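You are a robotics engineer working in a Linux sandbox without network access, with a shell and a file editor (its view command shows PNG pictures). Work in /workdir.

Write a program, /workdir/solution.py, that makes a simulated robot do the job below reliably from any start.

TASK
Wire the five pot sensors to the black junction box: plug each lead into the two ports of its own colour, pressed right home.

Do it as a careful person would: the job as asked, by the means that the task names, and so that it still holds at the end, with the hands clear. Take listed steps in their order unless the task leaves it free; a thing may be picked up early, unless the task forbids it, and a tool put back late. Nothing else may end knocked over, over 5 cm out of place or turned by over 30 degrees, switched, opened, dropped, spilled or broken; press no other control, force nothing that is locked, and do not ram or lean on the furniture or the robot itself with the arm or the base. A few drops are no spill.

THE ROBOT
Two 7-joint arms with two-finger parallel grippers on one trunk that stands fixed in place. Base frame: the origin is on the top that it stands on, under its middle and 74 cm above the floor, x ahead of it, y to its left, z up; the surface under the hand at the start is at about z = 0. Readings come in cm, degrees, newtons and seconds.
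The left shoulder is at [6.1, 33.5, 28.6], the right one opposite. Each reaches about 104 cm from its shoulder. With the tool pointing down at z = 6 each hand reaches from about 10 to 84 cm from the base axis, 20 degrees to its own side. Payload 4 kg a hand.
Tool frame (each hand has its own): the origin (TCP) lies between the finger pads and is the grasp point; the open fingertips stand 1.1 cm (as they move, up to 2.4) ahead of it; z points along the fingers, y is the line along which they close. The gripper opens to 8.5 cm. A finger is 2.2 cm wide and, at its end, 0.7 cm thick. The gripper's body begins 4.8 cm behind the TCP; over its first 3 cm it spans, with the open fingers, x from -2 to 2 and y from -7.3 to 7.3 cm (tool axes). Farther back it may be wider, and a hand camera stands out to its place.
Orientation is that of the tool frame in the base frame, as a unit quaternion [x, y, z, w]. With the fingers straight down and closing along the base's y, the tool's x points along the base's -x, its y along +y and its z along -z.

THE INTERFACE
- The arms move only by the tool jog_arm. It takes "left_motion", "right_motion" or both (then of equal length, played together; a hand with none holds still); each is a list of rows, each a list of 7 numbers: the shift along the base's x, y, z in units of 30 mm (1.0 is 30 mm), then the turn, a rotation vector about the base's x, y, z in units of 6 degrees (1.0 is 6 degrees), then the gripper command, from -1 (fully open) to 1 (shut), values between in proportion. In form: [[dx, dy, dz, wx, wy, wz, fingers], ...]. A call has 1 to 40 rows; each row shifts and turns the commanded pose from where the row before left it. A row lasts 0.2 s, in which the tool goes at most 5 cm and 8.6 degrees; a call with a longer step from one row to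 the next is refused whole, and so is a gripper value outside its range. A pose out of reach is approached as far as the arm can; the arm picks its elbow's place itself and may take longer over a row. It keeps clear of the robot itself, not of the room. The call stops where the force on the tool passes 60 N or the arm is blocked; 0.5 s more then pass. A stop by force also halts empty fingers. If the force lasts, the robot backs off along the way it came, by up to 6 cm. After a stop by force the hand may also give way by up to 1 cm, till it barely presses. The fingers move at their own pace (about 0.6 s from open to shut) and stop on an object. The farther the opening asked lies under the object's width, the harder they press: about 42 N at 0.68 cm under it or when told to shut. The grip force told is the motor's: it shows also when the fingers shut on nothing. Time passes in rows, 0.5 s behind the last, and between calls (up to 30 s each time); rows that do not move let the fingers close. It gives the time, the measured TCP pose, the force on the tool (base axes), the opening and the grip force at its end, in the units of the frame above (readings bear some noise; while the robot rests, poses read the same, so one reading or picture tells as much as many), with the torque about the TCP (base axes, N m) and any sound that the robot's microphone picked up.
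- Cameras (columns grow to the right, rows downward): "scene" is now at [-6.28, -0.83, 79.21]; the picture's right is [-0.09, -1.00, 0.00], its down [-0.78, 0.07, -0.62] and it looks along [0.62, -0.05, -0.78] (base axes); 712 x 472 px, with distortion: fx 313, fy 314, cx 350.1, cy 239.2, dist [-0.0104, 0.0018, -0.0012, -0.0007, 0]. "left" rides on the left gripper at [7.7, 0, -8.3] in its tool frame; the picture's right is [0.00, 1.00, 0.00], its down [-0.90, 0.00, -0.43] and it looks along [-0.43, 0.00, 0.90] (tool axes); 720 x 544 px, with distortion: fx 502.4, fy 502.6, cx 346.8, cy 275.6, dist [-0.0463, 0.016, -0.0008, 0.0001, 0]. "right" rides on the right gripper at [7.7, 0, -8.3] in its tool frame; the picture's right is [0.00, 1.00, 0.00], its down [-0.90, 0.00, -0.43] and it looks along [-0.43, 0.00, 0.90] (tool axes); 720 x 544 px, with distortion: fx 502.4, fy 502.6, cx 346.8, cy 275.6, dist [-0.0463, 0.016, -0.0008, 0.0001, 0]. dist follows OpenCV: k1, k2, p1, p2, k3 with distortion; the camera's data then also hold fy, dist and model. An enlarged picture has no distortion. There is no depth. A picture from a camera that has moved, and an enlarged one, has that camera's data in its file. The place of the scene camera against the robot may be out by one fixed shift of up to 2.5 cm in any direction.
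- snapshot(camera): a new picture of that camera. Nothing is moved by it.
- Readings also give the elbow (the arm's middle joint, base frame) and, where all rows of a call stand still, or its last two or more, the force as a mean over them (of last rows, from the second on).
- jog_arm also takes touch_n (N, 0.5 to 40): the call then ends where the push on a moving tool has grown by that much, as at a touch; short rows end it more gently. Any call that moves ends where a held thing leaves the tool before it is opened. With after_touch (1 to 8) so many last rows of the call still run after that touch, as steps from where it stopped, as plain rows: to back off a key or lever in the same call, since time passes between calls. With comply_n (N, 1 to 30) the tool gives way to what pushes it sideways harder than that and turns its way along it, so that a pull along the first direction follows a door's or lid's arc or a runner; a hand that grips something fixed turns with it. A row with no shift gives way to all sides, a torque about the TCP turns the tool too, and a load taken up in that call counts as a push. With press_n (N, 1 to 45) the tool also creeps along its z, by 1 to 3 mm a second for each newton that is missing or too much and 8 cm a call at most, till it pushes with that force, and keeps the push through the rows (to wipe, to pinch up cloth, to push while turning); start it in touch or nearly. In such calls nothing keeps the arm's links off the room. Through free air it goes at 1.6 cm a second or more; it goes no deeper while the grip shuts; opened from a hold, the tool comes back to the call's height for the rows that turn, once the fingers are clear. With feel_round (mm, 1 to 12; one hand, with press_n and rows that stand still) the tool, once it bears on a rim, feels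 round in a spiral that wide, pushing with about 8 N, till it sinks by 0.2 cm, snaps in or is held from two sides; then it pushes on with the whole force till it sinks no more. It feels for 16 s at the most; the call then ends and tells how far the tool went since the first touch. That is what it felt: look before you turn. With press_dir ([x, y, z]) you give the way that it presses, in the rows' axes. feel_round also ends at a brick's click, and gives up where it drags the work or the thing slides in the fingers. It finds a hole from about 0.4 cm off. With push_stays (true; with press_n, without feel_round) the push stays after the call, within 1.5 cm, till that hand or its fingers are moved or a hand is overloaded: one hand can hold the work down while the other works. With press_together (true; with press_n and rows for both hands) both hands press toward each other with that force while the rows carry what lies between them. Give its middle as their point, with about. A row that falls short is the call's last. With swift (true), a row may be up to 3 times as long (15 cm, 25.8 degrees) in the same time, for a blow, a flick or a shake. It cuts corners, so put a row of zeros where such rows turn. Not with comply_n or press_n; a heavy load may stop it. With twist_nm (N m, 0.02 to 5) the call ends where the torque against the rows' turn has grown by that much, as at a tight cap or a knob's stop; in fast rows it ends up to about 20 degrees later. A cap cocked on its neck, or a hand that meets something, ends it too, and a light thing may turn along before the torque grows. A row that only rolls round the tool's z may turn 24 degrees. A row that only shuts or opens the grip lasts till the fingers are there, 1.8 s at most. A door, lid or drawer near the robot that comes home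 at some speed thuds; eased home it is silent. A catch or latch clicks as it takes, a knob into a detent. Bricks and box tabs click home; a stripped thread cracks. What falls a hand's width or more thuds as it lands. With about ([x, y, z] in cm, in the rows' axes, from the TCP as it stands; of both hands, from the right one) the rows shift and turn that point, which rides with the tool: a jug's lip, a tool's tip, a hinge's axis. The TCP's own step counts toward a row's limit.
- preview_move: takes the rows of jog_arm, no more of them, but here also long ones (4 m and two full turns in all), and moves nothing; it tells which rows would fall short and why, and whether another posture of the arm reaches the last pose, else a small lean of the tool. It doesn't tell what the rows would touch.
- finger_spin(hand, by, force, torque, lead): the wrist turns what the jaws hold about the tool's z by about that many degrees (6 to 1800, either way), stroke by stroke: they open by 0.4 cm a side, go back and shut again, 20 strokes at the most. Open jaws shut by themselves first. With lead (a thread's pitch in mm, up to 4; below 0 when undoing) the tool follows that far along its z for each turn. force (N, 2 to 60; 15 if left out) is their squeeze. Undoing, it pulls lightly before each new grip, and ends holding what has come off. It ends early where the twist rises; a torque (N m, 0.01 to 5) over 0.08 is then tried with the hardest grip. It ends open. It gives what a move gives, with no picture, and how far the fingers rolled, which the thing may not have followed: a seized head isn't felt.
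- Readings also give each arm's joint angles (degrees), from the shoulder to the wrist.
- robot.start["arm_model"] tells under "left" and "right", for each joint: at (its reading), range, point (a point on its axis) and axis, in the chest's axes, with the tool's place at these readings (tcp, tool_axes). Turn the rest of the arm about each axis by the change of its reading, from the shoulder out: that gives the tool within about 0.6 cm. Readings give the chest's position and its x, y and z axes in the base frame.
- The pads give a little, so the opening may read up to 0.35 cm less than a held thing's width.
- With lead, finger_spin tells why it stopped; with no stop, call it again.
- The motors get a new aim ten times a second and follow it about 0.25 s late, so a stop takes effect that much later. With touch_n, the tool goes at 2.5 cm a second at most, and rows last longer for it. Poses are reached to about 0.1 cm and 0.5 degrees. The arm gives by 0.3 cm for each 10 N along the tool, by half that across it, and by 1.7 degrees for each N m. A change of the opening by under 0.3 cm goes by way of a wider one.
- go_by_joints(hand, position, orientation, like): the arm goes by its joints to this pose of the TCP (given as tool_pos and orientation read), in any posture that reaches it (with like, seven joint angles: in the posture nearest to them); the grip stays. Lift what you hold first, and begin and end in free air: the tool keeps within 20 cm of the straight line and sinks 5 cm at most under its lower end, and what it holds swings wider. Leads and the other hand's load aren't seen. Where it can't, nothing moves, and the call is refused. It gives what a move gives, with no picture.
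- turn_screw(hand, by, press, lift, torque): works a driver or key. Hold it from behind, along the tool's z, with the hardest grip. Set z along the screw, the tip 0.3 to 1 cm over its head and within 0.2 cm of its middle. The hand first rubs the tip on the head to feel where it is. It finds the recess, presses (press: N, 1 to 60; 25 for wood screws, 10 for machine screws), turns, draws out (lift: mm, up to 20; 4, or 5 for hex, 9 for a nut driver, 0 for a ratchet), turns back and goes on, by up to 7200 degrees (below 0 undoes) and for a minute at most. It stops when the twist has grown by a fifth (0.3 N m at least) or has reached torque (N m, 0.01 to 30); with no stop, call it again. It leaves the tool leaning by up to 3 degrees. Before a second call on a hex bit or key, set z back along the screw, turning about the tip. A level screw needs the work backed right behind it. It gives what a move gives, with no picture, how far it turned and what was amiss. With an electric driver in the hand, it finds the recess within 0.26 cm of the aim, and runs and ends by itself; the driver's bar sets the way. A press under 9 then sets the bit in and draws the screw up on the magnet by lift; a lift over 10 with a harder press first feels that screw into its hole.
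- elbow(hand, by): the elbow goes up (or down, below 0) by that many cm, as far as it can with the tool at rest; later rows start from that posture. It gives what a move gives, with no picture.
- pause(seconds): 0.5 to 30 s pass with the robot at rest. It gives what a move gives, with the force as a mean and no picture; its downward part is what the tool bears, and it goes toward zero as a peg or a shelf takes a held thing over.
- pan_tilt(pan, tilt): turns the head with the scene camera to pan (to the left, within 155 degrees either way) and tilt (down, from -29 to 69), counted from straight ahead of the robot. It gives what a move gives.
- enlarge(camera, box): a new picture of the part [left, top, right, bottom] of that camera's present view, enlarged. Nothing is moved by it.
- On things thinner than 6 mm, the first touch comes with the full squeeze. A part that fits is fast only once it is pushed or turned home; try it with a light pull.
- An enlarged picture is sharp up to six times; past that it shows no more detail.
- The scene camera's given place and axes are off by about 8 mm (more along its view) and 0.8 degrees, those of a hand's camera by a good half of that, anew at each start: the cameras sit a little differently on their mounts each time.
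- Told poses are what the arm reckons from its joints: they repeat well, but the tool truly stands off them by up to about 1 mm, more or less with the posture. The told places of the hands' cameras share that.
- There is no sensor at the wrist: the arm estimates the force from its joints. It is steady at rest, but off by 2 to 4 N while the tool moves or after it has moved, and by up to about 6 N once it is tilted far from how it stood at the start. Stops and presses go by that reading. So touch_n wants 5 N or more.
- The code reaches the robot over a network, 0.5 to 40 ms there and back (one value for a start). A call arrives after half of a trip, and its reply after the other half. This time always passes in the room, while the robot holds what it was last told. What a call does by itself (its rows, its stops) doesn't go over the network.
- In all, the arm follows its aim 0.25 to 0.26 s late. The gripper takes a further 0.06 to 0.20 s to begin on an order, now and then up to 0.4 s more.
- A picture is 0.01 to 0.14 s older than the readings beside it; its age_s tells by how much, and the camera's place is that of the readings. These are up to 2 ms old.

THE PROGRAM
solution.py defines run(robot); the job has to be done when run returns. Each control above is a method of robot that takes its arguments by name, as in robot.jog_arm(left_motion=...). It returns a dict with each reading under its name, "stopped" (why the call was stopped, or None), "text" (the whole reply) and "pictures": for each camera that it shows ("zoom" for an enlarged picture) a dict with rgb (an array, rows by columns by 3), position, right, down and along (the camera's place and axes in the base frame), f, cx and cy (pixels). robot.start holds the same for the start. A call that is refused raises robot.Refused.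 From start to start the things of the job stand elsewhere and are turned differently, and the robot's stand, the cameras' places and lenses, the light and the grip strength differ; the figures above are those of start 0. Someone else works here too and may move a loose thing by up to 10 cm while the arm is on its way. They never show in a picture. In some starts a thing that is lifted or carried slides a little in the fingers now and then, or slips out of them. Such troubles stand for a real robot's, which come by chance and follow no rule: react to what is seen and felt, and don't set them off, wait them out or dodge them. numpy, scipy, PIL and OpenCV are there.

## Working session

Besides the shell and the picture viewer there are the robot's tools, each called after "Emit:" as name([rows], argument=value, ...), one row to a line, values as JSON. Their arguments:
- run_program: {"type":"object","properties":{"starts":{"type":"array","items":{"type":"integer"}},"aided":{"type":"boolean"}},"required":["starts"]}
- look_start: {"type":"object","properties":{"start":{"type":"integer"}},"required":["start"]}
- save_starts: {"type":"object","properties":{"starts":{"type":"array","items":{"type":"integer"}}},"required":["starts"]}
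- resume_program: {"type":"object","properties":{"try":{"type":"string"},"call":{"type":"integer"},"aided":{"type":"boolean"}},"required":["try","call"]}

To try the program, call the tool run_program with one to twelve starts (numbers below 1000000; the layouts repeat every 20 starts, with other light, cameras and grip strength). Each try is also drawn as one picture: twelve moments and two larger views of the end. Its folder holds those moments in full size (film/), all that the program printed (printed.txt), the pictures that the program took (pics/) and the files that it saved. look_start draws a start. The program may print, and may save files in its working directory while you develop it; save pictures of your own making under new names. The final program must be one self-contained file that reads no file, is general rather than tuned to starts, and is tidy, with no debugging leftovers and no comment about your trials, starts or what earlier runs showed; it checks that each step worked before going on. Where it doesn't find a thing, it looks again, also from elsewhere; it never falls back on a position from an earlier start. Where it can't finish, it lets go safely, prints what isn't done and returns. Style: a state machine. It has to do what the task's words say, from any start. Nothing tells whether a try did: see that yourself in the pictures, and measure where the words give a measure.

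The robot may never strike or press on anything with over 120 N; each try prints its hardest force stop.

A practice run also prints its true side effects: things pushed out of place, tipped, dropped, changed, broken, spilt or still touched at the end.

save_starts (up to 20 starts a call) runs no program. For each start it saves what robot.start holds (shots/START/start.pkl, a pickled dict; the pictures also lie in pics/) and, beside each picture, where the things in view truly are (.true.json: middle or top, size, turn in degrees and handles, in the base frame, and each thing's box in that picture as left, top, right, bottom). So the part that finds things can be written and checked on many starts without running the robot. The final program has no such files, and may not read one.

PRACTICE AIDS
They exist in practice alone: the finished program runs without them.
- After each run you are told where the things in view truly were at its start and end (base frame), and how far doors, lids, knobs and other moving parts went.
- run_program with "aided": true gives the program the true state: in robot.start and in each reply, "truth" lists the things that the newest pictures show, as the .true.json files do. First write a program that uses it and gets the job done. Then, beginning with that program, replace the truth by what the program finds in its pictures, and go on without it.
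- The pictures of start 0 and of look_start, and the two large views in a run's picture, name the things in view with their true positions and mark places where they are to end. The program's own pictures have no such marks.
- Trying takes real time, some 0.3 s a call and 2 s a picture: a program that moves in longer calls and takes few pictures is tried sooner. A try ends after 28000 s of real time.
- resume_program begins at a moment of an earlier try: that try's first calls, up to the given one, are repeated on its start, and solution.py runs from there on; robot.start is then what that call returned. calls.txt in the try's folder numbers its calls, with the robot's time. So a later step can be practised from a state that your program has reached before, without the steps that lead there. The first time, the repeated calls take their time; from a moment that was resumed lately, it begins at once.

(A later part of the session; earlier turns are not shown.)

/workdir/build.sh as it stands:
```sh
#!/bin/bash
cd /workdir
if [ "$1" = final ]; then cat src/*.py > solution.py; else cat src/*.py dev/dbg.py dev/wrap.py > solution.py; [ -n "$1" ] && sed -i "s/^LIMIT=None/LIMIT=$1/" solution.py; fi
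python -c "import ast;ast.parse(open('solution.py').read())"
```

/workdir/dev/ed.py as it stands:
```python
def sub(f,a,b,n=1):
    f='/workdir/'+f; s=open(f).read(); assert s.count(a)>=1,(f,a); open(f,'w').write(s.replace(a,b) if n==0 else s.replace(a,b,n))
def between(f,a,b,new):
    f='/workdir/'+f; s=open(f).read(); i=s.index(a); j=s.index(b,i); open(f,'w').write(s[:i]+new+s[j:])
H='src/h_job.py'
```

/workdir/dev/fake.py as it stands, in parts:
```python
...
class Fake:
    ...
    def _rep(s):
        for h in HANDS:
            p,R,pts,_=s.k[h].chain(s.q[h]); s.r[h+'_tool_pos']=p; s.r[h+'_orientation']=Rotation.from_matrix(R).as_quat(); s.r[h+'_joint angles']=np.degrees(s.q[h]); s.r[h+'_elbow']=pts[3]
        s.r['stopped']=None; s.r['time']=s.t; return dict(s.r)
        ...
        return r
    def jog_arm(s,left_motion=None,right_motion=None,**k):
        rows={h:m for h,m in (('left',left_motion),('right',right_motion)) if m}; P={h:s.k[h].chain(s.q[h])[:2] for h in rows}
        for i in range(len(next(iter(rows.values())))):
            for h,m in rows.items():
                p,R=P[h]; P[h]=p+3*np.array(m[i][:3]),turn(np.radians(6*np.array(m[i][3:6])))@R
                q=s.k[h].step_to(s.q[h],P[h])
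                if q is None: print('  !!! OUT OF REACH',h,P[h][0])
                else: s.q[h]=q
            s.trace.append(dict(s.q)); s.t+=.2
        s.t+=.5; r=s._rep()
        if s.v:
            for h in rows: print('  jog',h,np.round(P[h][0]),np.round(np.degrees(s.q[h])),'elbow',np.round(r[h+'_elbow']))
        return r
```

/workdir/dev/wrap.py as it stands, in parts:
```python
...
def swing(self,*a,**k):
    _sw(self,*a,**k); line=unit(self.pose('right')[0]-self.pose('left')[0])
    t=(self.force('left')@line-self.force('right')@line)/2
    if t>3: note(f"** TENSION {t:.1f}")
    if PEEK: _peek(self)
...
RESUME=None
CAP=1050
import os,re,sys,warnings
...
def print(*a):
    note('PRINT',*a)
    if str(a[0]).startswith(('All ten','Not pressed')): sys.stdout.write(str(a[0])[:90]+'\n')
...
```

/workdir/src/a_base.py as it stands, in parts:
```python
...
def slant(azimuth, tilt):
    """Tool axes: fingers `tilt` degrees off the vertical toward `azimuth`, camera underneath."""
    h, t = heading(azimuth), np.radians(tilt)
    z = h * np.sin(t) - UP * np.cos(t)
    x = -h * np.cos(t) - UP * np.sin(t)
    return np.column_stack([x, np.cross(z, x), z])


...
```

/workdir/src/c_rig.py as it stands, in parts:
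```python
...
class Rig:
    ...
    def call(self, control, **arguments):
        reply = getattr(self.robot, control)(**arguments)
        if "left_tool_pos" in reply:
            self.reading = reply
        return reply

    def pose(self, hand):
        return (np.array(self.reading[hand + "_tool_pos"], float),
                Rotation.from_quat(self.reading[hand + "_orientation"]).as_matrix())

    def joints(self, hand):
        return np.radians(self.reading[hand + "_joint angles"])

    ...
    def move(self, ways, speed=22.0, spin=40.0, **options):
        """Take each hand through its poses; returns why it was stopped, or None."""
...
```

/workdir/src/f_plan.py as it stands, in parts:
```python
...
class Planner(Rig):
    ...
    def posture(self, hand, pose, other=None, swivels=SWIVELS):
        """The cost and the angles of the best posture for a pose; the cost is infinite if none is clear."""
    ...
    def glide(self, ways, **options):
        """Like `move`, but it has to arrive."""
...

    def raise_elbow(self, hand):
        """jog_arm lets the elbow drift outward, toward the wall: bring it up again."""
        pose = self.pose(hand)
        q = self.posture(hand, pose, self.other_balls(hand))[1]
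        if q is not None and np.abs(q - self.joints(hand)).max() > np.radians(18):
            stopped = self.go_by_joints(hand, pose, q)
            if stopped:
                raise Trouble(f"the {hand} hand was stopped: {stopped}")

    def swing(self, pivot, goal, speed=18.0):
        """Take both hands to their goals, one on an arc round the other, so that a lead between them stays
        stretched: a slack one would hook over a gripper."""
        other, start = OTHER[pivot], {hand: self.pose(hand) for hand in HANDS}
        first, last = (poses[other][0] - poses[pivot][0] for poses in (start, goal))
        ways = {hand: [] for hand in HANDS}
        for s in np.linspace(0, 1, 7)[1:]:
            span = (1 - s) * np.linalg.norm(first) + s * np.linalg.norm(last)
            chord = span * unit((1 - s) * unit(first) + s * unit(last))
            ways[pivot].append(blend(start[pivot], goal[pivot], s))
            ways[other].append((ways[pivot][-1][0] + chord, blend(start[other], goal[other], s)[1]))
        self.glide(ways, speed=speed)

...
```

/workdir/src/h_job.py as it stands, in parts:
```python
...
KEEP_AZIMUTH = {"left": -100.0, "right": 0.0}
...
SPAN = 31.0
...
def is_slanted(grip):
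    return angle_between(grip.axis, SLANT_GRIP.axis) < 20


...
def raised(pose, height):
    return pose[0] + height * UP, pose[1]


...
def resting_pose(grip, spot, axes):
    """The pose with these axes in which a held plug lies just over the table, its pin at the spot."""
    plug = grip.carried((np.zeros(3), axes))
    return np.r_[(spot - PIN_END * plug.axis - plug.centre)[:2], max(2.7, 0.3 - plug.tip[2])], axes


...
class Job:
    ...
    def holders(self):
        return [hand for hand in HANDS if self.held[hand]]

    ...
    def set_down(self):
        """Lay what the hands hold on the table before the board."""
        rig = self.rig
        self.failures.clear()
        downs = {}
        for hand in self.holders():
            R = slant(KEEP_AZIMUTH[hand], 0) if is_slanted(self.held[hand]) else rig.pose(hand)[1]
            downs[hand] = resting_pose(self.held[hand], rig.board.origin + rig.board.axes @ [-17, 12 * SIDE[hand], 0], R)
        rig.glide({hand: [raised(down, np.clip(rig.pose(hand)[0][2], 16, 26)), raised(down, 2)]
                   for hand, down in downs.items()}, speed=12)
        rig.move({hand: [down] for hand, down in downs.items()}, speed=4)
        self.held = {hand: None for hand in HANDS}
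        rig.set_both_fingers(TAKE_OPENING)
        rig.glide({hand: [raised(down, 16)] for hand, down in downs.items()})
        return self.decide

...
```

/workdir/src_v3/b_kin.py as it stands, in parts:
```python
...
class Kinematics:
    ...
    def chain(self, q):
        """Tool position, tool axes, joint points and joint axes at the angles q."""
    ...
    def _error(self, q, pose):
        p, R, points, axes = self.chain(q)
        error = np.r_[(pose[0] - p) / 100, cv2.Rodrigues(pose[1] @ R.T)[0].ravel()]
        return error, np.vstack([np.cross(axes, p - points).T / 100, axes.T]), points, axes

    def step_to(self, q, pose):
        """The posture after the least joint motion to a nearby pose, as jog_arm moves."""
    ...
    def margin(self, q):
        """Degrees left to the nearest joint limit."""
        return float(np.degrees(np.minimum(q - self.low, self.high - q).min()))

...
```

```bash
cd /workdir/dev; python t6.py 12 | awk '/== green hand_over/{c++} c>=1' | head -42 | cut -c1-150; python t6.py 2 | tail -14 | cut -c1-150
```

```text
== green hand_over
  jog left [38. 37. 34.] [ -6. -10.   3. 111.  -2.  64.   9.] elbow [-1. 33. 70.]
  joints left [33.  3. 13.] [ 27.  26.   1. 122. -53.  39. -56.] 66 deg elbow [23. 25. 67.]
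  joints right [ 29. -13.  44.] [ 10.  -1. -29.  83.  -0.  97.  36.] 119 deg elbow [  5. -34.  71.]
  jog right [ 29. -13.  40.] [ 10.  -1. -29.  89.  -0.  91.  36.] elbow [  5. -34.  71.]
  jog right [ 29. -13.  39.] [ 10.  -1. -29.  92.  -0.  89.  36.] elbow [  5. -34.  71.]
  jog right [ 28. -16.  39.] [  8.  -5. -26.  96.  -2.  89.  42.] elbow [  2. -34.  71.]
  jog right [ 28. -16.  39.] [  8.  -5. -26.  96.  -2.  89.  42.] elbow [  2. -34.  71.]
  jog left [38. -3. 11.] [ 25.  36.  -1. 113. -59.  40. -53.] elbow [28. 23. 63.]
  jog left [32. -3.  8.] [ 25.  36.  -9. 123. -72.  30. -40.] elbow [29. 23. 63.]
  jog left [31. -5.  4.] [ 26.  43. -13. 122. -84.  24. -29.] elbow [32. 21. 59.]
  jog left [31. -5.  4.] [ 26.  43. -13. 122. -84.  24. -29.] elbow [32. 21. 59.]
  jog left [33.  1. 16.] [ 50.  23.  14. 111. -28.  47. -83.] elbow [17. 21. 67.]
  jog right [ 35. -27.  33.] [ -2.  -1. -12. 103.  -0.  78.  65.] elbow [  5. -34.  71.]
  joints right [ 35. -27.  33.] [113.   9. 116. 105.  -8.  79.  79.] 128 deg elbow [  4. -26.  70.]
== green lay_down
  jog left [34. 36. 17.] [ 26.   8.  36. 128.  -7.  45. -70.] elbow [12. 31. 70.]
  jog right [31.  7. 13.] [ 92.  43.  56.  97. -40.  62.  63.] elbow [ 6. -4. 59.]
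  jog left [34. 36. 14.] [ 23.  13.  35. 131. -12.  39. -65.] elbow [15. 30. 70.]
  jog right [31.  7.  3.] [ 88.  52.  49. 102. -50.  51.  70.] elbow [ 8.  0. 54.]
  jog right [31.  7.  3.] [ 88.  52.  49. 102. -50.  51.  70.] elbow [ 8.  0. 54.]
  jog right [31.  3. 17.] [ 93.  37.  60. 101. -36.  64.  64.] elbow [ 5. -7. 62.]
== green hand_over
  joints right [24. 10. 13.] [ 57.  28. -30. 123.  81.  33.  68.] 116 deg elbow [ 17. -17.  66.]
  jog left [34. 19. 38.] [ 46.  -0.  20.  94.   0.  86. -66.] elbow [ 7. 33. 71.]
  jog left [34. 19. 37.] [ 46.   0.  20.  95.  -0.  85. -66.] elbow [ 7. 33. 71.]
  jog left [34. 19. 35.] [ 46.   0.  20.  98.  -0.  82. -66.] elbow [ 7. 33. 71.]
  jog left [39. 23. 35.] [ 40.   4.  25.  95.  -2.  81. -55.] elbow [ 9. 31. 71.]
  jog left [39. 23. 35.] [ 40.   4.  25.  95.  -2.  81. -55.] elbow [ 9. 31. 71.]
  jog right [31.  8. 11.] [ 51.  32. -24. 129. 111.  30.  46.] elbow [ 20. -16.  65.]
  jog right [28. 14.  8.] [ 59.  39. -24. 121. 105.  34.  48.] elbow [ 20. -11.  62.]
  jog right [31. 16.  4.] [ 57.  46. -23. 118. 113.  35.  43.] elbow [23. -8. 58.]
  jog right [31. 16.  4.] [ 57.  46. -23. 118. 113.  35.  43.] elbow [23. -8. 58.]
  jog left [46. 29. 32.] [ 30.  14.  31.  90.  -7.  78. -38.] elbow [15. 28. 69.]
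  jog right [26. 12. 16.] [ 48.  31. -36. 103.  41.  47. 104.] elbow [ 21. -18.  65.]
  joints right [26. 12. 16.] [ 74.  26.   2. 104.  15.  39. 127.] 38 deg elbow [ 12. -15.  66.]
== green carry_to_port
  jog left [57. -3. 23.] [ 32.  40.  24.  75. -54.  70. -79.] elbow [29. 19. 61.]
  jog right [ 34. -25.  18.] [ 31.   8.  17. 125.  -3.  47. 156.] elbow [ 12. -30.  70.]
  jog left [ 56. -12.  10.] [ 38.  53.  19.  75. -62.  56. -76.] elbow [33. 13. 54.]
       [46. 28. 32.] [26. 11. 16.] 31 gap 14.0
       [48. 22. 30.] [27.  3. 16.] 31 gap 18.5
  jog right [49. 23.  8.] [66. 53.  6. 78. 43. 32. 98.] elbow [20. -2. 54.]
  jog right [49. 23.  8.] [66. 53.  6. 78. 43. 32. 98.] elbow [20. -2. 54.]
  jog right [49. 23.  8.] [66. 53.  6. 78. 43. 32. 98.] elbow [20. -2. 54.]
== blue let_go
  jog right [49. 23.  8.] [66. 53.  6. 78. 43. 32. 98.] elbow [20. -2. 54.]
  jog right [46. 22. 12.] [68. 47.  5. 82. 42. 35. 98.] elbow [18. -4. 57.]
  jog right [55. 21. 27.] [ 49.  54. -14.  32.  23.  82. 139.] elbow [29. -8. 54.]
== None inspect
  jog left [40. 48. 30.] [-69.  18. -59.  96.  16.  75. -73.] elbow [10. 45. 69.]
  joints right [44. 17. 24.] [69. 34.  2. 81. 38. 53. 98.] 50 deg elbow [ 15. -11.  63.]
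== None finish
  jog left [40. 48. 30.] [-69.  18. -59.  96.  16.  75. -73.] elbow [10. 45. 69.]
  joints right [ 36. -24.  30.] [ 22.   2.   6. 106.  -0.  72. 164.] 66 deg elbow [  7. -33.  71.]
2 t=63/673 [([31.0, -6.0], -105), ([31.0, 16.0], 40)] near:carry_to_port=26 tether:carry_to_port=31 near:push_in=26 tether:push_in=28 yellow:let_go::aTraceback (most recent call last):
  File "/workdir/dev/t6.py", line 54, in <module>
    if len(sys.argv)>1: dry(int(sys.argv[1]),True)
                        ~~~^^^^^^^^^^^^^^^^^^^^^^^
  File "/workdir/dev/t6.py", line 39, in dry
    try: st=st()
            ~~^^
  File "/workdir/src/h_job.py", line 594, in let_go
    self.withdraw(hand)
    ~~~~~~~~~~~~~^^^^^^
  File "/workdir/src/h_job.py", line 608, in withdraw
    rig.glide({hand: [(p + 0.45 * (top - p), R), (top, R)]}, speed=12)
    ~~~~~~~~~^^^^^^^^^^^^^^^^^^^^^^^^^^^^^^^^^^^^^^^^^^^^^^^^^^^^^^^^^
  File "/workdir/src/f_plan.py", line 102, in glide
    stopped = self.move(ways, **options)
  File "/workdir/src/c_rig.py", line 65, in move
    reply = self.call("jog_arm", **{h + "_motion": r[first:first + 40] for h, r in rows.items()}, **options)
  File "/workdir/src/c_rig.py", line 19, in call
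    reply = getattr(self.robot, control)(**arguments)
  File "/workdir/dev/fake.py", line 26, in jog_arm
    for h in rows: print('  jog',h,np.round(P[h][0]),np.round(np.degrees(s.q[h])),'elbow',np.round(r[h+'_elbow']))
                   ~~~~~^^^^^^^^^^^^^^^^^^^^^^^^^^^^^^^^^^^^^^^^^^^^^^^^^^^^^^^^^^^^^^^^^^^^^^^^^^^^^^^^^^^^^^^^^^
BrokenPipeError: [Errno 32] Broken pipe
```

```bash
cd /workdir/dev; python - <<'E'
from ed import *
between('src/f_plan.py','    def raise_elbow','    def swing','''    def raise_elbow(self, hand):
        """jog_arm lets the elbow drift outward, toward the wall: bring it up again."""
        q = self.arm[hand].posture(self.pose(hand))
        if q is not None:
            rise = self.arm[hand].chain(q)[2][3] - self.arm[hand].chain(self.joints(hand))[2][3]
            if -SIDE[hand] * rise[1] > 5:
                self.call("elbow", hand=hand, by=float(rise[2] + 1))

''')
sub('dev/fake.py','    def jog_arm','''    def elbow(s,hand,by):
        k=s.k[hand]; q=s.q[hand]; pose=k.chain(q)[:2]; z0=k.chain(q)[2][3][2]
        for _ in range(200):
            _,J,pts,_=k._error(q,pose); n=np.linalg.svd(J)[2][-1]*0.02
            c=[k.step_to(q+sg*n,pose) for sg in (1,-1)]; c=max((x for x in c if x is not None),key=lambda x:k.chain(x)[2][3][2])
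            if k.chain(c)[2][3][2]<pts[3][2]+0.003 or pts[3][2]>z0+by or k.margin(c)<2: break
            q=c; s.q[hand]=q; s.trace.append(dict(s.q)); s.t+=.05
        s.t+=.5; r=s._rep()
        if s.v: print('  elbow',hand,round(by,1),np.round(np.degrees(q)),np.round(r[hand+'_elbow']))
        return r
    def jog_arm''')
E
python t6.py 2 2>&1 | awk '/== blue carry/{c++} c>=1' | grep -v "^  *\[" | cut -c1-130 | sed -n '1,40p' | grep -v "^  jog.*\[ *[0-9]*\. *-*[0-9]*\. *[789]\.\]" ; time python t6.py 2>&1 | awk '/OUT OF REACH/{n++; next} {print} END{print n, "oor"}' | cut -c1-330 | sed 's/near:[a-z_]*=[0-9]* //g; s/tether:[a-z_]*=[23][0-9] *//g; s/\[(.*)\]//'
```

```text
== blue carry_to_port
  jog left [55. 37. 23.] [ -3.  35.  37.  90. -53.  84. -51.] elbow [30. 35. 63.]
  jog right [35. 16. 18.] [ 41.  46. -37.  69.  27.  73. 118.] elbow [ 29. -14.  58.]
  jog left [57. 28. 10.] [  4.  45.  31.  99. -65.  66. -43.] elbow [36. 31. 58.]
== blue push_in
== blue let_go
  jog left [57. 31. 12.] [  2.  44.  32.  98. -62.  69. -43.] elbow [35. 33. 59.]
  jog left [54. 24. 27.] [ 42.  32.  54.  81. -26.  80. -93.] elbow [24. 18. 64.]
  joints left [40. 48. 30.] [-69.  18. -59.  96.  16.  75. -73.] 113 deg elbow [10. 45. 69.]
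== blue carry_to_port
  joints right [42. 21. 21.] [ 70.  37.   2.  83.  39.  45. 101.] 39 deg elbow [15. -9. 62.]
  jog right [49. 23. 10.] [ 66.  51.   5.  78.  42.  34. 100.] elbow [20. -4. 55.]
== blue push_in
== blue let_go
  jog right [46. 22. 12.] [68. 47.  5. 82. 42. 35. 98.] elbow [18. -4. 57.]
  jog right [55. 21. 27.] [ 49.  54. -14.  32.  23.  82. 139.] elbow [29. -8. 54.]
== None inspect
  jog left [40. 48. 30.] [-69.  18. -59.  96.  16.  75. -73.] elbow [10. 45. 69.]
  joints right [44. 17. 24.] [69. 34.  2. 81. 38. 53. 98.] 50 deg elbow [ 15. -11.  63.]
== None finish
  jog left [40. 48. 30.] [-69.  18. -59.  96.  16.  75. -73.] elbow [10. 45. 69.]
  joints right [ 36. -24.  30.] [ 22.   2.   6. 106.  -0.  72. 164.] 66 deg elbow [  7. -33.  71.]
2 t=63/656 [([31.0, -6.0], -105), ([31.0, 16.0], 40)] near:carry_to_port=26 tether:carry_to_port=31 near:push_in=26 tether:push_in
1 t=59/650  
3 t=55/650  blue:pick_up:right:wall=2
4 t=57/653  blue:pick_up:right:wall=1.2 blue:let_go::arms=1.6
6 t=53/649  
8 t=62/655  blue:pick_up:right:wall=1.1
10 t=58/652  
11 t=56/651  green:pick_up:right:joint=5.6 green:hand_over:right:joint=5.6 
14 t=63/664  
16 t=63/663  blue:pick_up:right:wall=1.5
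17 t=66/665  blue:pick_up:right:wall=1.4
19 t=63/661  yellow:let_go::arms=2 blue:let_go::arms=1.3
0 t=55/652  
2 t=63/656  yellow:let_go::arms=1.5 blue:let_go::arms=0.3
5 t=60/654  blue:pick_up:right:wall=1
7 t=57/651  
9 t=57/650  green:pick_up:right:wall=1.6 
12 t=56/649  
13 t=63/658  green:pick_up:right:wall=1.4 blue:pick_up:right:wall=1.5
15 t=55/650  
18 t=63/661  green:pick_up:right:joint=5.9 green:hand_over:right:joint=5.9 blue:let_go::arms=1.6
 oor
real	0m57.602s
user	1m49.985s
sys	0m0.153s
```

```bash
cd /workdir/dev; python - <<'E'
from ed import *
between(H,'''        downs = {}
        for hand in self.holders():''','''        rig.move({hand: [down] for''','''        holders, downs = self.holders(), {}
        across = SPAN / 2 if len(holders) == 2 else 6
        for hand in holders:
            R = slant(KEEP_AZIMUTH[hand], 0) if is_slanted(self.held[hand]) else rig.pose(hand)[1]
            downs[hand] = resting_pose(self.held[hand], rig.board.origin + rig.board.axes @ [-17, across * SIDE[hand], 0], R)
        above = {hand: raised(down, np.clip(rig.pose(hand)[0][2], 16, 26)) for hand, down in downs.items()}
        if len(holders) == 2:
            rig.swing("left", above, speed=12)
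        rig.glide({hand: [above[hand], raised(down, 2)] for hand, down in downs.items()}, speed=12)
''')
sub('dev/wrap.py','CAP=1050','CAP=1300')
E
cd ..; ./build.sh
```

```text
(no output)
```

Emit:
run_program(starts=[160,162,163,166,167,170,171,172,173,174], aided=true)

```text
start 160: the program crashed; ended at 0 s after 0 calls; force stops 0; side effects: none; picture: runs/019_start160/film.png
truly, at the start (base frame, cm): red lead middle [73.1, 46.2, 0.2]; red plug middle [64.2, 39.5, 0.7], turned 117.0 degrees; red plug middle [62.4, 43.1, 0.7], turned 117.0 degrees; yellow lead middle [66.5, -34.9, 0.3]; yellow plug middle [58.7, -43.9, 0.7], turned 129.0 degrees; yellow plug middle [55.5, -36.9, 0.7], turned 117.0 degrees; green lead middle [29.9, -36.4, 0.3]; green plug middle [30.1, -25.3, 0.7], turned -10.0 degrees; green plug middle [34.0, -26.1, 0.7], turned -10.0 degrees; blue lead middle [62.8, -46.7, 0.9]; blue plug middle [52.5, -48.7, 0.7], turned -57.0 degrees; blue plug middle [54.0, -40.6, 0.8], turned 139.0 degrees; white lead middle [59.5, 46.1, 0.3]; white plug middle [48.3, 46.4, 0.7], turned 55.0 degrees; white plug middle [50.8, 49.5, 0.7], turned 53.0 degrees; sensor bar middle [54.3, 4.0, 2.7], turned 95.0 degrees
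truly, at the end (base frame, cm): red lead middle [73.1, 46.2, 0.2]; red plug middle [64.2, 39.5, 0.7], turned 117.0 degrees; red plug middle [62.4, 43.1, 0.7], turned 117.0 degrees; yellow lead middle [66.5, -34.9, 0.3]; yellow plug middle [58.7, -43.9, 0.7], turned 129.0 degrees; yellow plug middle [55.5, -36.9, 0.7], turned 117.0 degrees; green lead middle [29.9, -36.4, 0.3]; green plug middle [30.1, -25.3, 0.7], turned -10.0 degrees; green plug middle [34.0, -26.1, 0.7], turned -10.0 degrees; blue lead middle [62.8, -46.7, 0.9]; blue plug middle [52.5, -48.7, 0.7], turned -57.0 degrees; blue plug middle [54.0, -40.6, 0.8], turned 139.0 degrees; white lead middle [59.5, 46.1, 0.3]; white plug middle [48.3, 46.4, 0.7], turned 55.0 degrees; white plug middle [50.8, 49.5, 0.7], turned 53.0 degrees; sensor bar middle [54.3, 4.0, 2.7], turned 95.0 degrees
Traceback (most recent call last):
  File "solution.py", line 1686, in <module>
    START=int((re.findall(r'start(\d+)',os.getcwd()) or [-1])[-1]); note(os.getcwd(),START)
                                                                    ~~~~^^^^^^^^^^^^^^^^^^^
  File "solution.py", line 1588, in note
    with open('dbg.txt','a') as f: print(*a,file=f)
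                                   ~~~~~^^^^^^^^^^^
TypeError: print() got an unexpected keyword argument 'file'

start 162: the program crashed; ended at 0 s after 0 calls; force stops 0; side effects: none; picture: runs/019_start162/film.png
truly, at the start (base frame, cm): red lead middle [73.3, 54.8, 0.2]; red plug middle [62.5, 52.4, 0.7], turned 91.0 degrees; red plug middle [62.3, 56.4, 0.7], turned 92.0 degrees; yellow lead middle [73.4, -32.6, 0.2]; yellow plug middle [62.9, -29.0, 0.7], turned 64.0 degrees; yellow plug middle [64.9, -25.5, 0.7], turned 59.0 degrees; green lead middle [47.3, -27.3, 0.3]; green plug middle [39.5, -19.4, 0.7], turned 36.0 degrees; green plug middle [42.8, -17.2, 0.7], turned 36.0 degrees; blue lead middle [69.7, -44.6, 0.3]; blue plug middle [59.0, -41.6, 0.7], turned 65.0 degrees; blue plug middle [60.8, -38.0, 0.7], turned 65.0 degrees; white lead middle [70.6, 65.9, 0.3]; white plug middle [60.3, 61.9, 0.7], turned 103.0 degrees; white plug middle [59.6, 65.8, 0.7], turned 103.0 degrees; sensor bar middle [53.0, 17.0, 2.7], turned 105.0 degrees
truly, at the end (base frame, cm): red lead middle [73.3, 54.8, 0.2]; red plug middle [62.5, 52.4, 0.7], turned 91.0 degrees; red plug middle [62.3, 56.4, 0.7], turned 92.0 degrees; yellow lead middle [73.4, -32.6, 0.2]; yellow plug middle [62.9, -29.0, 0.7], turned 64.0 degrees; yellow plug middle [64.9, -25.5, 0.7], turned 59.0 degrees; green lead middle [47.3, -27.3, 0.3]; green plug middle [39.5, -19.4, 0.7], turned 36.0 degrees; green plug middle [42.8, -17.2, 0.7], turned 36.0 degrees; blue lead middle [69.7, -44.6, 0.3]; blue plug middle [59.0, -41.6, 0.7], turned 65.0 degrees; blue plug middle [60.8, -38.0, 0.7], turned 65.0 degrees; white lead middle [70.6, 65.9, 0.3]; white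 plug middle [60.3, 61.9, 0.7], turned 103.0 degrees; white plug middle [59.6, 65.8, 0.7], turned 103.0 degrees; sensor bar middle [53.0, 17.0, 2.7], turned 105.0 degrees
Traceback (most recent call last):
  File "solution.py", line 1686, in <module>
    START=int((re.findall(r'start(\d+)',os.getcwd()) or [-1])[-1]); note(os.getcwd(),START)
                                                                    ~~~~^^^^^^^^^^^^^^^^^^^
  File "solution.py", line 1588, in note
    with open('dbg.txt','a') as f: print(*a,file=f)
                                   ~~~~~^^^^^^^^^^^
TypeError: print() got an unexpected keyword argument 'file'

start 163: the program crashed; ended at 0 s after 0 calls; force stops 0; side effects: none; picture: runs/019_start163/film.png
truly, at the start (base frame, cm): red lead middle [48.9, 36.0, 0.3]; red plug middle [37.8, 34.8, 0.7], turned 87.0 degrees; red plug middle [38.1, 38.8, 0.7], turned 88.0 degrees; yellow lead middle [61.2, -30.2, 0.3]; yellow plug middle [52.8, -37.3, 0.7], turned 122.0 degrees; yellow plug middle [50.8, -33.9, 0.7], turned 125.0 degrees; green lead middle [46.1, -35.3, 0.3]; green plug middle [50.9, -25.7, 0.7], turned -29.0 degrees; green plug middle [54.3, -27.7, 0.7], turned -28.0 degrees; blue lead middle [64.2, -52.5, 0.3]; blue plug middle [53.2, -51.4, 0.7], turned 76.0 degrees; blue plug middle [54.3, -47.5, 0.7], turned 76.0 degrees; white lead middle [57.8, 40.5, 0.3]; white plug middle [47.3, 43.9, 0.7], turned 63.0 degrees; white plug middle [49.2, 47.4, 0.7], turned 63.0 degrees; sensor bar middle [52.7, 5.2, 2.7], turned 82.0 degrees
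truly, at the end (base frame, cm): red lead middle [48.9, 36.0, 0.3]; red plug middle [37.8, 34.8, 0.7], turned 87.0 degrees; red plug middle [38.1, 38.8, 0.7], turned 88.0 degrees; yellow lead middle [61.2, -30.2, 0.3]; yellow plug middle [52.8, -37.3, 0.7], turned 122.0 degrees; yellow plug middle [50.8, -33.9, 0.7], turned 125.0 degrees; green lead middle [46.1, -35.3, 0.3]; green plug middle [50.9, -25.7, 0.7], turned -29.0 degrees; green plug middle [54.3, -27.7, 0.7], turned -28.0 degrees; blue lead middle [64.2, -52.5, 0.3]; blue plug middle [53.2, -51.4, 0.7], turned 76.0 degrees; blue plug middle [54.3, -47.5, 0.7], turned 76.0 degrees; white lead middle [57.8, 40.5, 0.3]; white plug middle [47.3, 43.9, 0.7], turned 63.0 degrees; white plug middle [49.2, 47.4, 0.7], turned 63.0 degrees; sensor bar middle [52.7, 5.2, 2.7], turned 82.0 degrees
Traceback (most recent call last):
  File "solution.py", line 1686, in <module>
    START=int((re.findall(r'start(\d+)',os.getcwd()) or [-1])[-1]); note(os.getcwd(),START)
                                                                    ~~~~^^^^^^^^^^^^^^^^^^^
  File "solution.py", line 1588, in note
    with open('dbg.txt','a') as f: print(*a,file=f)
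                                   ~~~~~^^^^^^^^^^^
TypeError: print() got an unexpected keyword argument 'file'

start 166: the program crashed; ended at 0 s after 0 calls; force stops 0; side effects: none; picture: runs/019_start166/film.png
truly, at the start (base frame, cm): red lead middle [74.2, 34.1, 0.2]; red plug middle [64.3, 29.1, 0.7], turned 103.0 degrees; red plug middle [63.2, 33.0, 0.7], turned 104.0 degrees; yellow lead middle [64.4, -47.4, 0.4]; yellow plug middle [54.4, -42.6, 0.7], turned 15.0 degrees; yellow plug middle [56.7, -39.4, 0.7], turned 58.0 degrees; green lead middle [37.9, -38.3, 0.3]; green plug middle [35.3, -27.5, 0.7], turned 5.0 degrees; green plug middle [39.2, -27.3, 0.7], turned 5.0 degrees; blue lead middle [60.8, -53.0, 0.3]; blue plug middle [50.1, -55.9, 0.7], turned 97.0 degrees; blue plug middle [49.8, -51.9, 0.7], turned 97.0 degrees; white lead middle [55.9, 47.6, 0.3]; white plug middle [44.9, 47.1, 0.7], turned 84.0 degrees; white plug middle [45.4, 51.0, 0.7], turned 84.0 degrees; sensor bar middle [53.4, -0.9, 2.7], turned 95.0 degrees
truly, at the end (base frame, cm): red lead middle [74.2, 34.1, 0.2]; red plug middle [64.3, 29.1, 0.7], turned 103.0 degrees; red plug middle [63.2, 33.0, 0.7], turned 104.0 degrees; yellow lead middle [64.4, -47.4, 0.4]; yellow plug middle [54.4, -42.6, 0.7], turned 15.0 degrees; yellow plug middle [56.7, -39.4, 0.7], turned 58.0 degrees; green lead middle [37.9, -38.3, 0.3]; green plug middle [35.3, -27.5, 0.7], turned 5.0 degrees; green plug middle [39.2, -27.3, 0.7], turned 5.0 degrees; blue lead middle [60.8, -53.0, 0.3]; blue plug middle [50.1, -55.9, 0.7], turned 97.0 degrees; blue plug middle [49.8, -51.9, 0.7], turned 97.0 degrees; white lead middle [55.9, 47.6, 0.3]; white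 plug middle [44.9, 47.1, 0.7], turned 84.0 degrees; white plug middle [45.4, 51.0, 0.7], turned 84.0 degrees; sensor bar middle [53.4, -0.9, 2.7], turned 95.0 degrees
Traceback (most recent call last):
  File "solution.py", line 1686, in <module>
    START=int((re.findall(r'start(\d+)',os.getcwd()) or [-1])[-1]); note(os.getcwd(),START)
                                                                    ~~~~^^^^^^^^^^^^^^^^^^^
  File "solution.py", line 1588, in note
    with open('dbg.txt','a') as f: print(*a,file=f)
                                   ~~~~~^^^^^^^^^^^
TypeError: print() got an unexpected keyword argument 'file'

start 167: the program crashed; ended at 0 s after 0 calls; force stops 0; side effects: none; picture: runs/019_start167/film.png
truly, at the start (base frame, cm): red lead middle [51.2, 49.7, 0.3]; red plug middle [43.9, 41.4, 0.7], turned 130.0 degrees; red plug middle [41.4, 44.6, 0.7], turned 132.0 degrees; yellow lead middle [66.2, -28.8, 0.3]; yellow plug middle [55.8, -32.4, 0.7], turned 100.0 degrees; yellow plug middle [55.2, -28.5, 0.7], turned 101.0 degrees; green lead middle [40.1, -44.7, 0.3]; green plug middle [39.8, -33.7, 0.7], turned -8.0 degrees; green plug middle [43.8, -34.3, 0.7], turned -8.0 degrees; blue lead middle [66.6, -39.1, 0.3]; blue plug middle [55.5, -40.2, 0.7], turned 87.0 degrees; blue plug middle [55.9, -36.2, 0.7], turned 87.0 degrees; white lead middle [56.4, 59.0, 0.3]; white plug middle [47.7, 52.2, 0.7], turned 125.0 degrees; white plug middle [45.9, 55.6, 0.7], turned 120.0 degrees; sensor bar middle [53.1, 10.0, 2.7], turned 97.0 degrees
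truly, at the end (base frame, cm): red lead middle [51.2, 49.7, 0.3]; red plug middle [43.9, 41.4, 0.7], turned 130.0 degrees; red plug middle [41.4, 44.6, 0.7], turned 132.0 degrees; yellow lead middle [66.2, -28.8, 0.3]; yellow plug middle [55.8, -32.4, 0.7], turned 100.0 degrees; yellow plug middle [55.2, -28.5, 0.7], turned 101.0 degrees; green lead middle [40.1, -44.7, 0.3]; green plug middle [39.8, -33.7, 0.7], turned -8.0 degrees; green plug middle [43.8, -34.3, 0.7], turned -8.0 degrees; blue lead middle [66.6, -39.1, 0.3]; blue plug middle [55.5, -40.2, 0.7], turned 87.0 degrees; blue plug middle [55.9, -36.2, 0.7], turned 87.0 degrees; white lead middle [56.4, 59.0, 0.3]; white plug middle [47.7, 52.2, 0.7], turned 125.0 degrees; white plug middle [45.9, 55.6, 0.7], turned 120.0 degrees; sensor bar middle [53.1, 10.0, 2.7], turned 97.0 degrees
Traceback (most recent call last):
  File "solution.py", line 1686, in <module>
    START=int((re.findall(r'start(\d+)',os.getcwd()) or [-1])[-1]); note(os.getcwd(),START)
                                                                    ~~~~^^^^^^^^^^^^^^^^^^^
  File "solution.py", line 1588, in note
    with open('dbg.txt','a') as f: print(*a,file=f)
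                                   ~~~~~^^^^^^^^^^^
TypeError: print() got an unexpected keyword argument 'file'

start 170: the program crashed; ended at 0 s after 0 calls; force stops 0; side effects: none; picture: runs/019_start170/film.png
truly, at the start (base frame, cm): red lead middle [71.3, 51.9, 0.3]; red plug middle [62.7, 44.9, 0.7], turned 121.0 degrees; red plug middle [60.8, 48.4, 0.7], turned 121.0 degrees; yellow lead middle [62.6, -38.6, 0.5]; yellow plug middle [51.7, -36.9, 0.7], turned 73.0 degrees; yellow plug middle [52.6, -34.1, 0.7], turned 68.0 degrees; green lead middle [27.9, -40.3, 0.3]; green plug middle [26.9, -29.2, 0.7], turned -3.0 degrees; green plug middle [30.8, -29.6, 0.7], turned -3.0 degrees; blue lead middle [66.3, -37.6, 0.4]; blue plug middle [59.2, -46.3, 0.7], turned 42.0 degrees; blue plug middle [56.8, -43.2, 0.7], turned 41.0 degrees; white lead middle [50.6, 63.6, 0.3]; white plug middle [40.2, 59.7, 0.7], turned 102.0 degrees; white plug middle [39.5, 63.6, 0.7], turned 102.0 degrees; sensor bar middle [51.2, 11.3, 2.7], turned 98.0 degrees
truly, at the end (base frame, cm): red lead middle [71.3, 51.9, 0.3]; red plug middle [62.7, 44.9, 0.7], turned 121.0 degrees; red plug middle [60.8, 48.4, 0.7], turned 121.0 degrees; yellow lead middle [62.6, -38.6, 0.5]; yellow plug middle [51.7, -36.9, 0.7], turned 73.0 degrees; yellow plug middle [52.6, -34.1, 0.7], turned 68.0 degrees; green lead middle [27.9, -40.3, 0.3]; green plug middle [26.9, -29.2, 0.7], turned -3.0 degrees; green plug middle [30.8, -29.6, 0.7], turned -3.0 degrees; blue lead middle [66.3, -37.6, 0.4]; blue plug middle [59.2, -46.3, 0.7], turned 42.0 degrees; blue plug middle [56.8, -43.2, 0.7], turned 41.0 degrees; white lead middle [50.6, 63.6, 0.3];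 white plug middle [40.2, 59.7, 0.7], turned 102.0 degrees; white plug middle [39.5, 63.6, 0.7], turned 102.0 degrees; sensor bar middle [51.2, 11.3, 2.7], turned 98.0 degrees
Traceback (most recent call last):
  File "solution.py", line 1686, in <module>
    START=int((re.findall(r'start(\d+)',os.getcwd()) or [-1])[-1]); note(os.getcwd(),START)
                                                                    ~~~~^^^^^^^^^^^^^^^^^^^
  File "solution.py", line 1588, in note
    with open('dbg.txt','a') as f: print(*a,file=f)
                                   ~~~~~^^^^^^^^^^^
TypeError: print() got an unexpected keyword argument 'file'

start 171: the program crashed; ended at 0 s after 0 calls; force stops 0; side effects: none; picture: runs/019_start171/film.png
truly, at the start (base frame, cm): red lead middle [52.6, 46.8, 0.4]; red plug middle [44.6, 39.0, 0.7], turned 107.0 degrees; red plug middle [42.4, 42.4, 0.7], turned 126.0 degrees; yellow lead middle [65.2, -38.3, 0.3]; yellow plug middle [54.8, -42.3, 0.7], turned 102.0 degrees; yellow plug middle [54.1, -38.3, 0.7], turned 103.0 degrees; green lead middle [31.7, -54.2, 0.3]; green plug middle [27.1, -44.1, 0.7], turned 16.0 degrees; green plug middle [31.0, -43.2, 0.7], turned 16.0 degrees; blue lead middle [75.5, -62.7, 0.0]; blue plug middle [64.4, -63.3, 0.7], turned 72.0 degrees; blue plug middle [64.9, -59.3, 0.7], turned 75.0 degrees; white lead middle [48.6, 41.1, 0.3]; white plug middle [40.8, 33.2, 0.7], turned 127.0 degrees; white plug middle [38.5, 36.5, 0.7], turned 127.0 degrees; sensor bar middle [50.5, -2.6, 2.7], turned 66.0 degrees
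truly, at the end (base frame, cm): red lead middle [52.6, 46.8, 0.4]; red plug middle [44.6, 39.0, 0.7], turned 107.0 degrees; red plug middle [42.4, 42.4, 0.7], turned 126.0 degrees; yellow lead middle [65.2, -38.3, 0.3]; yellow plug middle [54.8, -42.3, 0.7], turned 102.0 degrees; yellow plug middle [54.1, -38.3, 0.7], turned 103.0 degrees; green lead middle [31.7, -54.2, 0.3]; green plug middle [27.1, -44.1, 0.7], turned 16.0 degrees; green plug middle [31.0, -43.2, 0.7], turned 16.0 degrees; blue lead middle [75.5, -62.7, 0.0]; blue plug middle [64.4, -63.3, 0.7], turned 72.0 degrees; blue plug middle [64.9, -59.3, 0.7], turned 75.0 degrees; white lead middle [48.6, 41.1, 0.3]; white plug middle [40.8, 33.2, 0.7], turned 127.0 degrees; white plug middle [38.5, 36.5, 0.7], turned 127.0 degrees; sensor bar middle [50.5, -2.6, 2.7], turned 66.0 degrees
Traceback (most recent call last):
  File "solution.py", line 1686, in <module>
    START=int((re.findall(r'start(\d+)',os.getcwd()) or [-1])[-1]); note(os.getcwd(),START)
                                                                    ~~~~^^^^^^^^^^^^^^^^^^^
  File "solution.py", line 1588, in note
    with open('dbg.txt','a') as f: print(*a,file=f)
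                                   ~~~~~^^^^^^^^^^^
TypeError: print() got an unexpected keyword argument 'file'

start 172: the program crashed; ended at 0 s after 0 calls; force stops 0; side effects: none; picture: runs/019_start172/film.png
truly, at the start (base frame, cm): red lead middle [49.0, 37.4, 0.5]; red plug middle [40.7, 30.3, 0.7], turned 120.0 degrees; red plug middle [38.7, 33.3, 0.7], turned 128.0 degrees; yellow lead middle [72.7, -49.4, 0.2]; yellow plug middle [61.7, -50.4, 0.7], turned 87.0 degrees; yellow plug middle [62.0, -46.4, 0.7], turned 86.0 degrees; green lead middle [36.4, -48.0, 0.3]; green plug middle [35.1, -37.1, 0.7], turned -2.0 degrees; green plug middle [39.1, -37.3, 0.7], turned -2.0 degrees; blue lead middle [65.7, -53.6, 0.3]; blue plug middle [55.1, -55.1, 0.7], turned 99.0 degrees; blue plug middle [54.6, -51.1, 0.7], turned 100.0 degrees; white lead middle [48.4, 42.0, 0.5]; white plug middle [38.4, 46.9, 0.7], turned 48.0 degrees; white plug middle [40.8, 50.0, 0.7], turned 51.0 degrees; sensor bar middle [49.8, -3.2, 2.7], turned 86.0 degrees
truly, at the end (base frame, cm): red lead middle [49.0, 37.4, 0.5]; red plug middle [40.7, 30.3, 0.7], turned 120.0 degrees; red plug middle [38.7, 33.3, 0.7], turned 128.0 degrees; yellow lead middle [72.7, -49.4, 0.2]; yellow plug middle [61.7, -50.4, 0.7], turned 87.0 degrees; yellow plug middle [62.0, -46.4, 0.7], turned 86.0 degrees; green lead middle [36.4, -48.0, 0.3]; green plug middle [35.1, -37.1, 0.7], turned -2.0 degrees; green plug middle [39.1, -37.3, 0.7], turned -2.0 degrees; blue lead middle [65.7, -53.6, 0.3]; blue plug middle [55.1, -55.1, 0.7], turned 99.0 degrees; blue plug middle [54.6, -51.1, 0.7], turned 100.0 degrees; white lead middle [48.4, 42.0, 0.5];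 white plug middle [38.4, 46.9, 0.7], turned 48.0 degrees; white plug middle [40.8, 50.0, 0.7], turned 51.0 degrees; sensor bar middle [49.8, -3.2, 2.7], turned 86.0 degrees
Traceback (most recent call last):
  File "solution.py", line 1686, in <module>
    START=int((re.findall(r'start(\d+)',os.getcwd()) or [-1])[-1]); note(os.getcwd(),START)
                                                                    ~~~~^^^^^^^^^^^^^^^^^^^
  File "solution.py", line 1588, in note
    with open('dbg.txt','a') as f: print(*a,file=f)
                                   ~~~~~^^^^^^^^^^^
TypeError: print() got an unexpected keyword argument 'file'

start 173: the program crashed; ended at 0 s after 0 calls; force stops 0; side effects: none; picture: runs/019_start173/film.png
truly, at the start (base frame, cm): red lead middle [67.1, 46.1, 0.3]; red plug middle [58.0, 39.8, 0.7], turned 117.0 degrees; red plug middle [56.4, 43.4, 0.7], turned 117.0 degrees; yellow lead middle [67.5, -38.4, 0.3]; yellow plug middle [58.5, -44.9, 0.7], turned 117.0 degrees; yellow plug middle [56.8, -41.3, 0.7], turned 117.0 degrees; green lead middle [44.7, -52.7, 0.3]; green plug middle [42.6, -41.9, 0.7], turned 6.0 degrees; green plug middle [46.6, -41.6, 0.7], turned 7.0 degrees; blue lead middle [59.5, -57.6, 0.3]; blue plug middle [48.6, -55.7, 0.7], turned 72.0 degrees; blue plug middle [50.0, -52.0, 0.7], turned 72.0 degrees; white lead middle [49.5, 51.4, 0.3]; white plug middle [38.5, 49.5, 0.7], turned 91.0 degrees; white plug middle [38.6, 53.5, 0.7], turned 91.0 degrees; sensor bar middle [53.3, 0.5, 2.7], turned 77.0 degrees
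truly, at the end (base frame, cm): red lead middle [67.1, 46.1, 0.3]; red plug middle [58.0, 39.8, 0.7], turned 117.0 degrees; red plug middle [56.4, 43.4, 0.7], turned 117.0 degrees; yellow lead middle [67.5, -38.4, 0.3]; yellow plug middle [58.5, -44.9, 0.7], turned 117.0 degrees; yellow plug middle [56.8, -41.3, 0.7], turned 117.0 degrees; green lead middle [44.7, -52.7, 0.3]; green plug middle [42.6, -41.9, 0.7], turned 6.0 degrees; green plug middle [46.6, -41.6, 0.7], turned 7.0 degrees; blue lead middle [59.5, -57.6, 0.3]; blue plug middle [48.6, -55.7, 0.7], turned 72.0 degrees; blue plug middle [50.0, -52.0, 0.7], turned 72.0 degrees; white lead middle [49.5, 51.4, 0.3]; white plug middle [38.5, 49.5, 0.7], turned 91.0 degrees; white plug middle [38.6, 53.5, 0.7], turned 91.0 degrees; sensor bar middle [53.3, 0.5, 2.7], turned 77.0 degrees
Traceback (most recent call last):
  File "solution.py", line 1686, in <module>
    START=int((re.findall(r'start(\d+)',os.getcwd()) or [-1])[-1]); note(os.getcwd(),START)
                                                                    ~~~~^^^^^^^^^^^^^^^^^^^
  File "solution.py", line 1588, in note
    with open('dbg.txt','a') as f: print(*a,file=f)
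                                   ~~~~~^^^^^^^^^^^
TypeError: print() got an unexpected keyword argument 'file'

start 174: the program crashed; ended at 0 s after 0 calls; force stops 0; side effects: none; picture: runs/019_start174/film.png
truly, at the start (base frame, cm): red lead middle [53.4, 57.1, 0.3]; red plug middle [42.3, 57.8, 0.7], turned 78.0 degrees; red plug middle [43.3, 61.7, 0.7], turned 78.0 degrees; yellow lead middle [73.8, -36.3, 0.5]; yellow plug middle [63.4, -32.8, 0.7], turned 51.0 degrees; yellow plug middle [64.5, -30.6, 0.7], turned -21.0 degrees; green lead middle [39.8, -30.0, 0.3]; green plug middle [39.4, -19.0, 0.7], turned -7.0 degrees; green plug middle [43.4, -19.6, 0.7], turned -7.0 degrees; blue lead middle [70.8, -35.3, 0.3]; blue plug middle [62.9, -43.1, 0.7], turned 123.0 degrees; blue plug middle [60.5, -39.5, 0.7], turned 123.0 degrees; white lead middle [71.5, 67.7, 0.3]; white plug middle [61.6, 62.6, 0.7], turned 109.0 degrees; white plug middle [60.5, 66.4, 0.7], turned 109.0 degrees; sensor bar middle [49.9, 13.1, 2.7], turned 103.0 degrees
truly, at the end (base frame, cm): red lead middle [53.4, 57.1, 0.3]; red plug middle [42.3, 57.8, 0.7], turned 78.0 degrees; red plug middle [43.3, 61.7, 0.7], turned 78.0 degrees; yellow lead middle [73.8, -36.3, 0.5]; yellow plug middle [63.4, -32.8, 0.7], turned 51.0 degrees; yellow plug middle [64.5, -30.6, 0.7], turned -21.0 degrees; green lead middle [39.8, -30.0, 0.3]; green plug middle [39.4, -19.0, 0.7], turned -7.0 degrees; green plug middle [43.4, -19.6, 0.7], turned -7.0 degrees; blue lead middle [70.8, -35.3, 0.3]; blue plug middle [62.9, -43.1, 0.7], turned 123.0 degrees; blue plug middle [60.5, -39.5, 0.7], turned 123.0 degrees; white lead middle [71.5, 67.7, 0.3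]; white plug middle [61.6, 62.6, 0.7], turned 109.0 degrees; white plug middle [60.5, 66.4, 0.7], turned 109.0 degrees; sensor bar middle [49.9, 13.1, 2.7], turned 103.0 degrees
Traceback (most recent call last):
  File "solution.py", line 1686, in <module>
    START=int((re.findall(r'start(\d+)',os.getcwd()) or [-1])[-1]); note(os.getcwd(),START)
                                                                    ~~~~^^^^^^^^^^^^^^^^^^^
  File "solution.py", line 1588, in note
    with open('dbg.txt','a') as f: print(*a,file=f)
                                   ~~~~~^^^^^^^^^^^
TypeError: print() got an unexpected keyword argument 'file'
```

```bash
cd /workdir/dev; python - <<'E'
from ed import *
sub('dev/dbg.py',"print(*a,file=f)","f.write(' '.join(map(str,a))+'\\n')")
sub('build.sh','''python -c "import ast;ast.parse(open('solution.py').read())"''','''mkdir -p /tmp/smoke; cd /tmp/smoke; python -c "import runpy;runpy.run_path('/workdir/solution.py')['run']" && python /workdir/dev/names.py''')
E
cat > names.py <<'E'
# undefined global names and missing self.X / rig.X attributes in solution.py
import ast,builtins,runpy,re
src=open('/workdir/solution.py').read(); g=runpy.run_path('/workdir/solution.py'); t=ast.parse(src)
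stores={n.id for n in ast.walk(t) if isinstance(n,ast.Name) and not isinstance(n.ctx,ast.Load)}|{a.arg for n in ast.walk(t) if isinstance(n,ast.arguments) for a in n.args+n.kwonlyargs+[x for x in (n.vararg,n.kwarg) if x]}|{n.name for n in ast.walk(t) if isinstance(n,(ast.FunctionDef,ast.ExceptHandler))}
bad={n.id for n in ast.walk(t) if isinstance(n,ast.Name) and n.id not in stores and n.id not in g and not hasattr(builtins,n.id)}
attrs={n.attr for n in ast.walk(t) if isinstance(n,ast.Attribute) and isinstance(n.ctx,ast.Store)}|stores|{'robot'}
bad|={m for m in re.findall(r'\b(?:self|rig|eyes|sight|view)\.(\w+)',src) if m not in attrs}
if bad: print('UNDEFINED',bad)
E
cd ..; ./build.sh; rm -rf runs/019_*
```

```text
UNDEFINED {'__dict__'}
```

```bash
cd /workdir; sed -i "s/{'robot'}/{'robot','__dict__'}/" dev/names.py; ./build.sh 1
```

```text
(no output)
```

Emit:
run_program(starts=[162,171], aided=true)

```text
start 162: the program ran to its end; ended at 223 s after 117 calls; force stops 0; side effects: none; picture: runs/020_start162/film.png
truly, at the start (base frame, cm): red lead middle [73.3, 54.8, 0.2]; red plug middle [62.5, 52.4, 0.7], turned 91.0 degrees; red plug middle [62.3, 56.4, 0.7], turned 92.0 degrees; yellow lead middle [73.4, -32.6, 0.2]; yellow plug middle [62.9, -29.0, 0.7], turned 64.0 degrees; yellow plug middle [64.9, -25.5, 0.7], turned 59.0 degrees; green lead middle [47.3, -27.3, 0.3]; green plug middle [39.5, -19.4, 0.7], turned 36.0 degrees; green plug middle [42.8, -17.2, 0.7], turned 36.0 degrees; blue lead middle [69.7, -44.6, 0.3]; blue plug middle [59.0, -41.6, 0.7], turned 65.0 degrees; blue plug middle [60.8, -38.0, 0.7], turned 65.0 degrees; white lead middle [70.6, 65.9, 0.3]; white plug middle [60.3, 61.9, 0.7],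 turned 103.0 degrees; white plug middle [59.6, 65.8, 0.7], turned 103.0 degrees; sensor bar middle [53.0, 17.0, 2.7], turned 105.0 degrees
truly, at the end (base frame, cm): red lead middle [73.3, 54.8, 0.2]; red plug middle [62.5, 52.4, 0.7], turned 91.0 degrees; red plug middle [62.3, 56.4, 0.7], turned 92.0 degrees; yellow lead middle [73.4, -32.6, 0.2]; yellow plug middle [62.9, -29.0, 0.7], turned 64.0 degrees; yellow plug middle [64.9, -25.5, 0.7], turned 59.0 degrees; green lead middle [57.4, 13.4, 6.9]; green plug middle [62.2, 10.0, 5.1], turned -77.0 degrees; green plug middle [51.3, 16.5, 5.3], turned -19.0 degrees; blue lead middle [69.7, -44.6, 0.3]; blue plug middle [59.0, -41.6, 0.7], turned 65.0 degrees; blue plug middle [60.8, -38.0, 0.7], turned 65.0 degrees; white lead middle [70.6, 65.9, 0.3]; white plug middle [60.3, 61.9, 0.7], turned 103.0 degrees; white plug middle [59.6, 65.8, 0.7], turned 103.0 degrees; sensor bar middle [53.0, 17.0, 2.7], turned 105.0 degrees
Not pressed home: the red lead's junction box plug, the red lead's sensor plug, the yellow

start 171: the program ran to its end; ended at 288 s after 155 calls; force stops 0; side effects: none; picture: runs/020_start171/film.png
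truly, at the start (base frame, cm): red lead middle [52.6, 46.8, 0.4]; red plug middle [44.6, 39.0, 0.7], turned 107.0 degrees; red plug middle [42.4, 42.4, 0.7], turned 126.0 degrees; yellow lead middle [65.2, -38.3, 0.3]; yellow plug middle [54.8, -42.3, 0.7], turned 102.0 degrees; yellow plug middle [54.1, -38.3, 0.7], turned 103.0 degrees; green lead middle [31.7, -54.2, 0.3]; green plug middle [27.1, -44.1, 0.7], turned 16.0 degrees; green plug middle [31.0, -43.2, 0.7], turned 16.0 degrees; blue lead middle [75.5, -62.7, 0.0]; blue plug middle [64.4, -63.3, 0.7], turned 72.0 degrees; blue plug middle [64.9, -59.3, 0.7], turned 75.0 degrees; white lead middle [48.6, 41.1, 0.3]; white plug middle [40.8, 33.2, 0.7], turned 127.0 degrees; white plug middle [38.5, 36.5, 0.7], turned 127.0 degrees; sensor bar middle [50.5, -2.6, 2.7], turned 66.0 degrees
truly, at the end (base frame, cm): red lead middle [52.6, 46.8, 0.4]; red plug middle [44.6, 39.0, 0.7], turned 107.0 degrees; red plug middle [42.4, 42.4, 0.7], turned 126.0 degrees; yellow lead middle [65.2, -38.3, 0.3]; yellow plug middle [54.8, -42.3, 0.7], turned 102.0 degrees; yellow plug middle [54.1, -38.3, 0.7], turned 103.0 degrees; green lead middle [51.9, -6.9, 6.7]; green plug middle [53.1, -13.9, 5.1], turned -101.0 degrees; green plug middle [48.9, -1.9, 5.4], turned -25.0 degrees; blue lead middle [75.5, -62.7, 0.0]; blue plug middle [64.4, -63.3, 0.7], turned 72.0 degrees; blue plug middle [64.9, -59.3, 0.7], turned 75.0 degrees; white lead middle [48.6, 41.1, 0.3]; white plug middle [40.8, 33.2, 0.7], turned 127.0 degrees; white plug middle [38.5, 36.5, 0.7], turned 127.0 degrees; sensor bar middle [50.5, -2.6, 2.7], turned 66.0 degrees
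Not pressed home: the red lead's junction box plug, the red lead's sensor plug, the yellow
```

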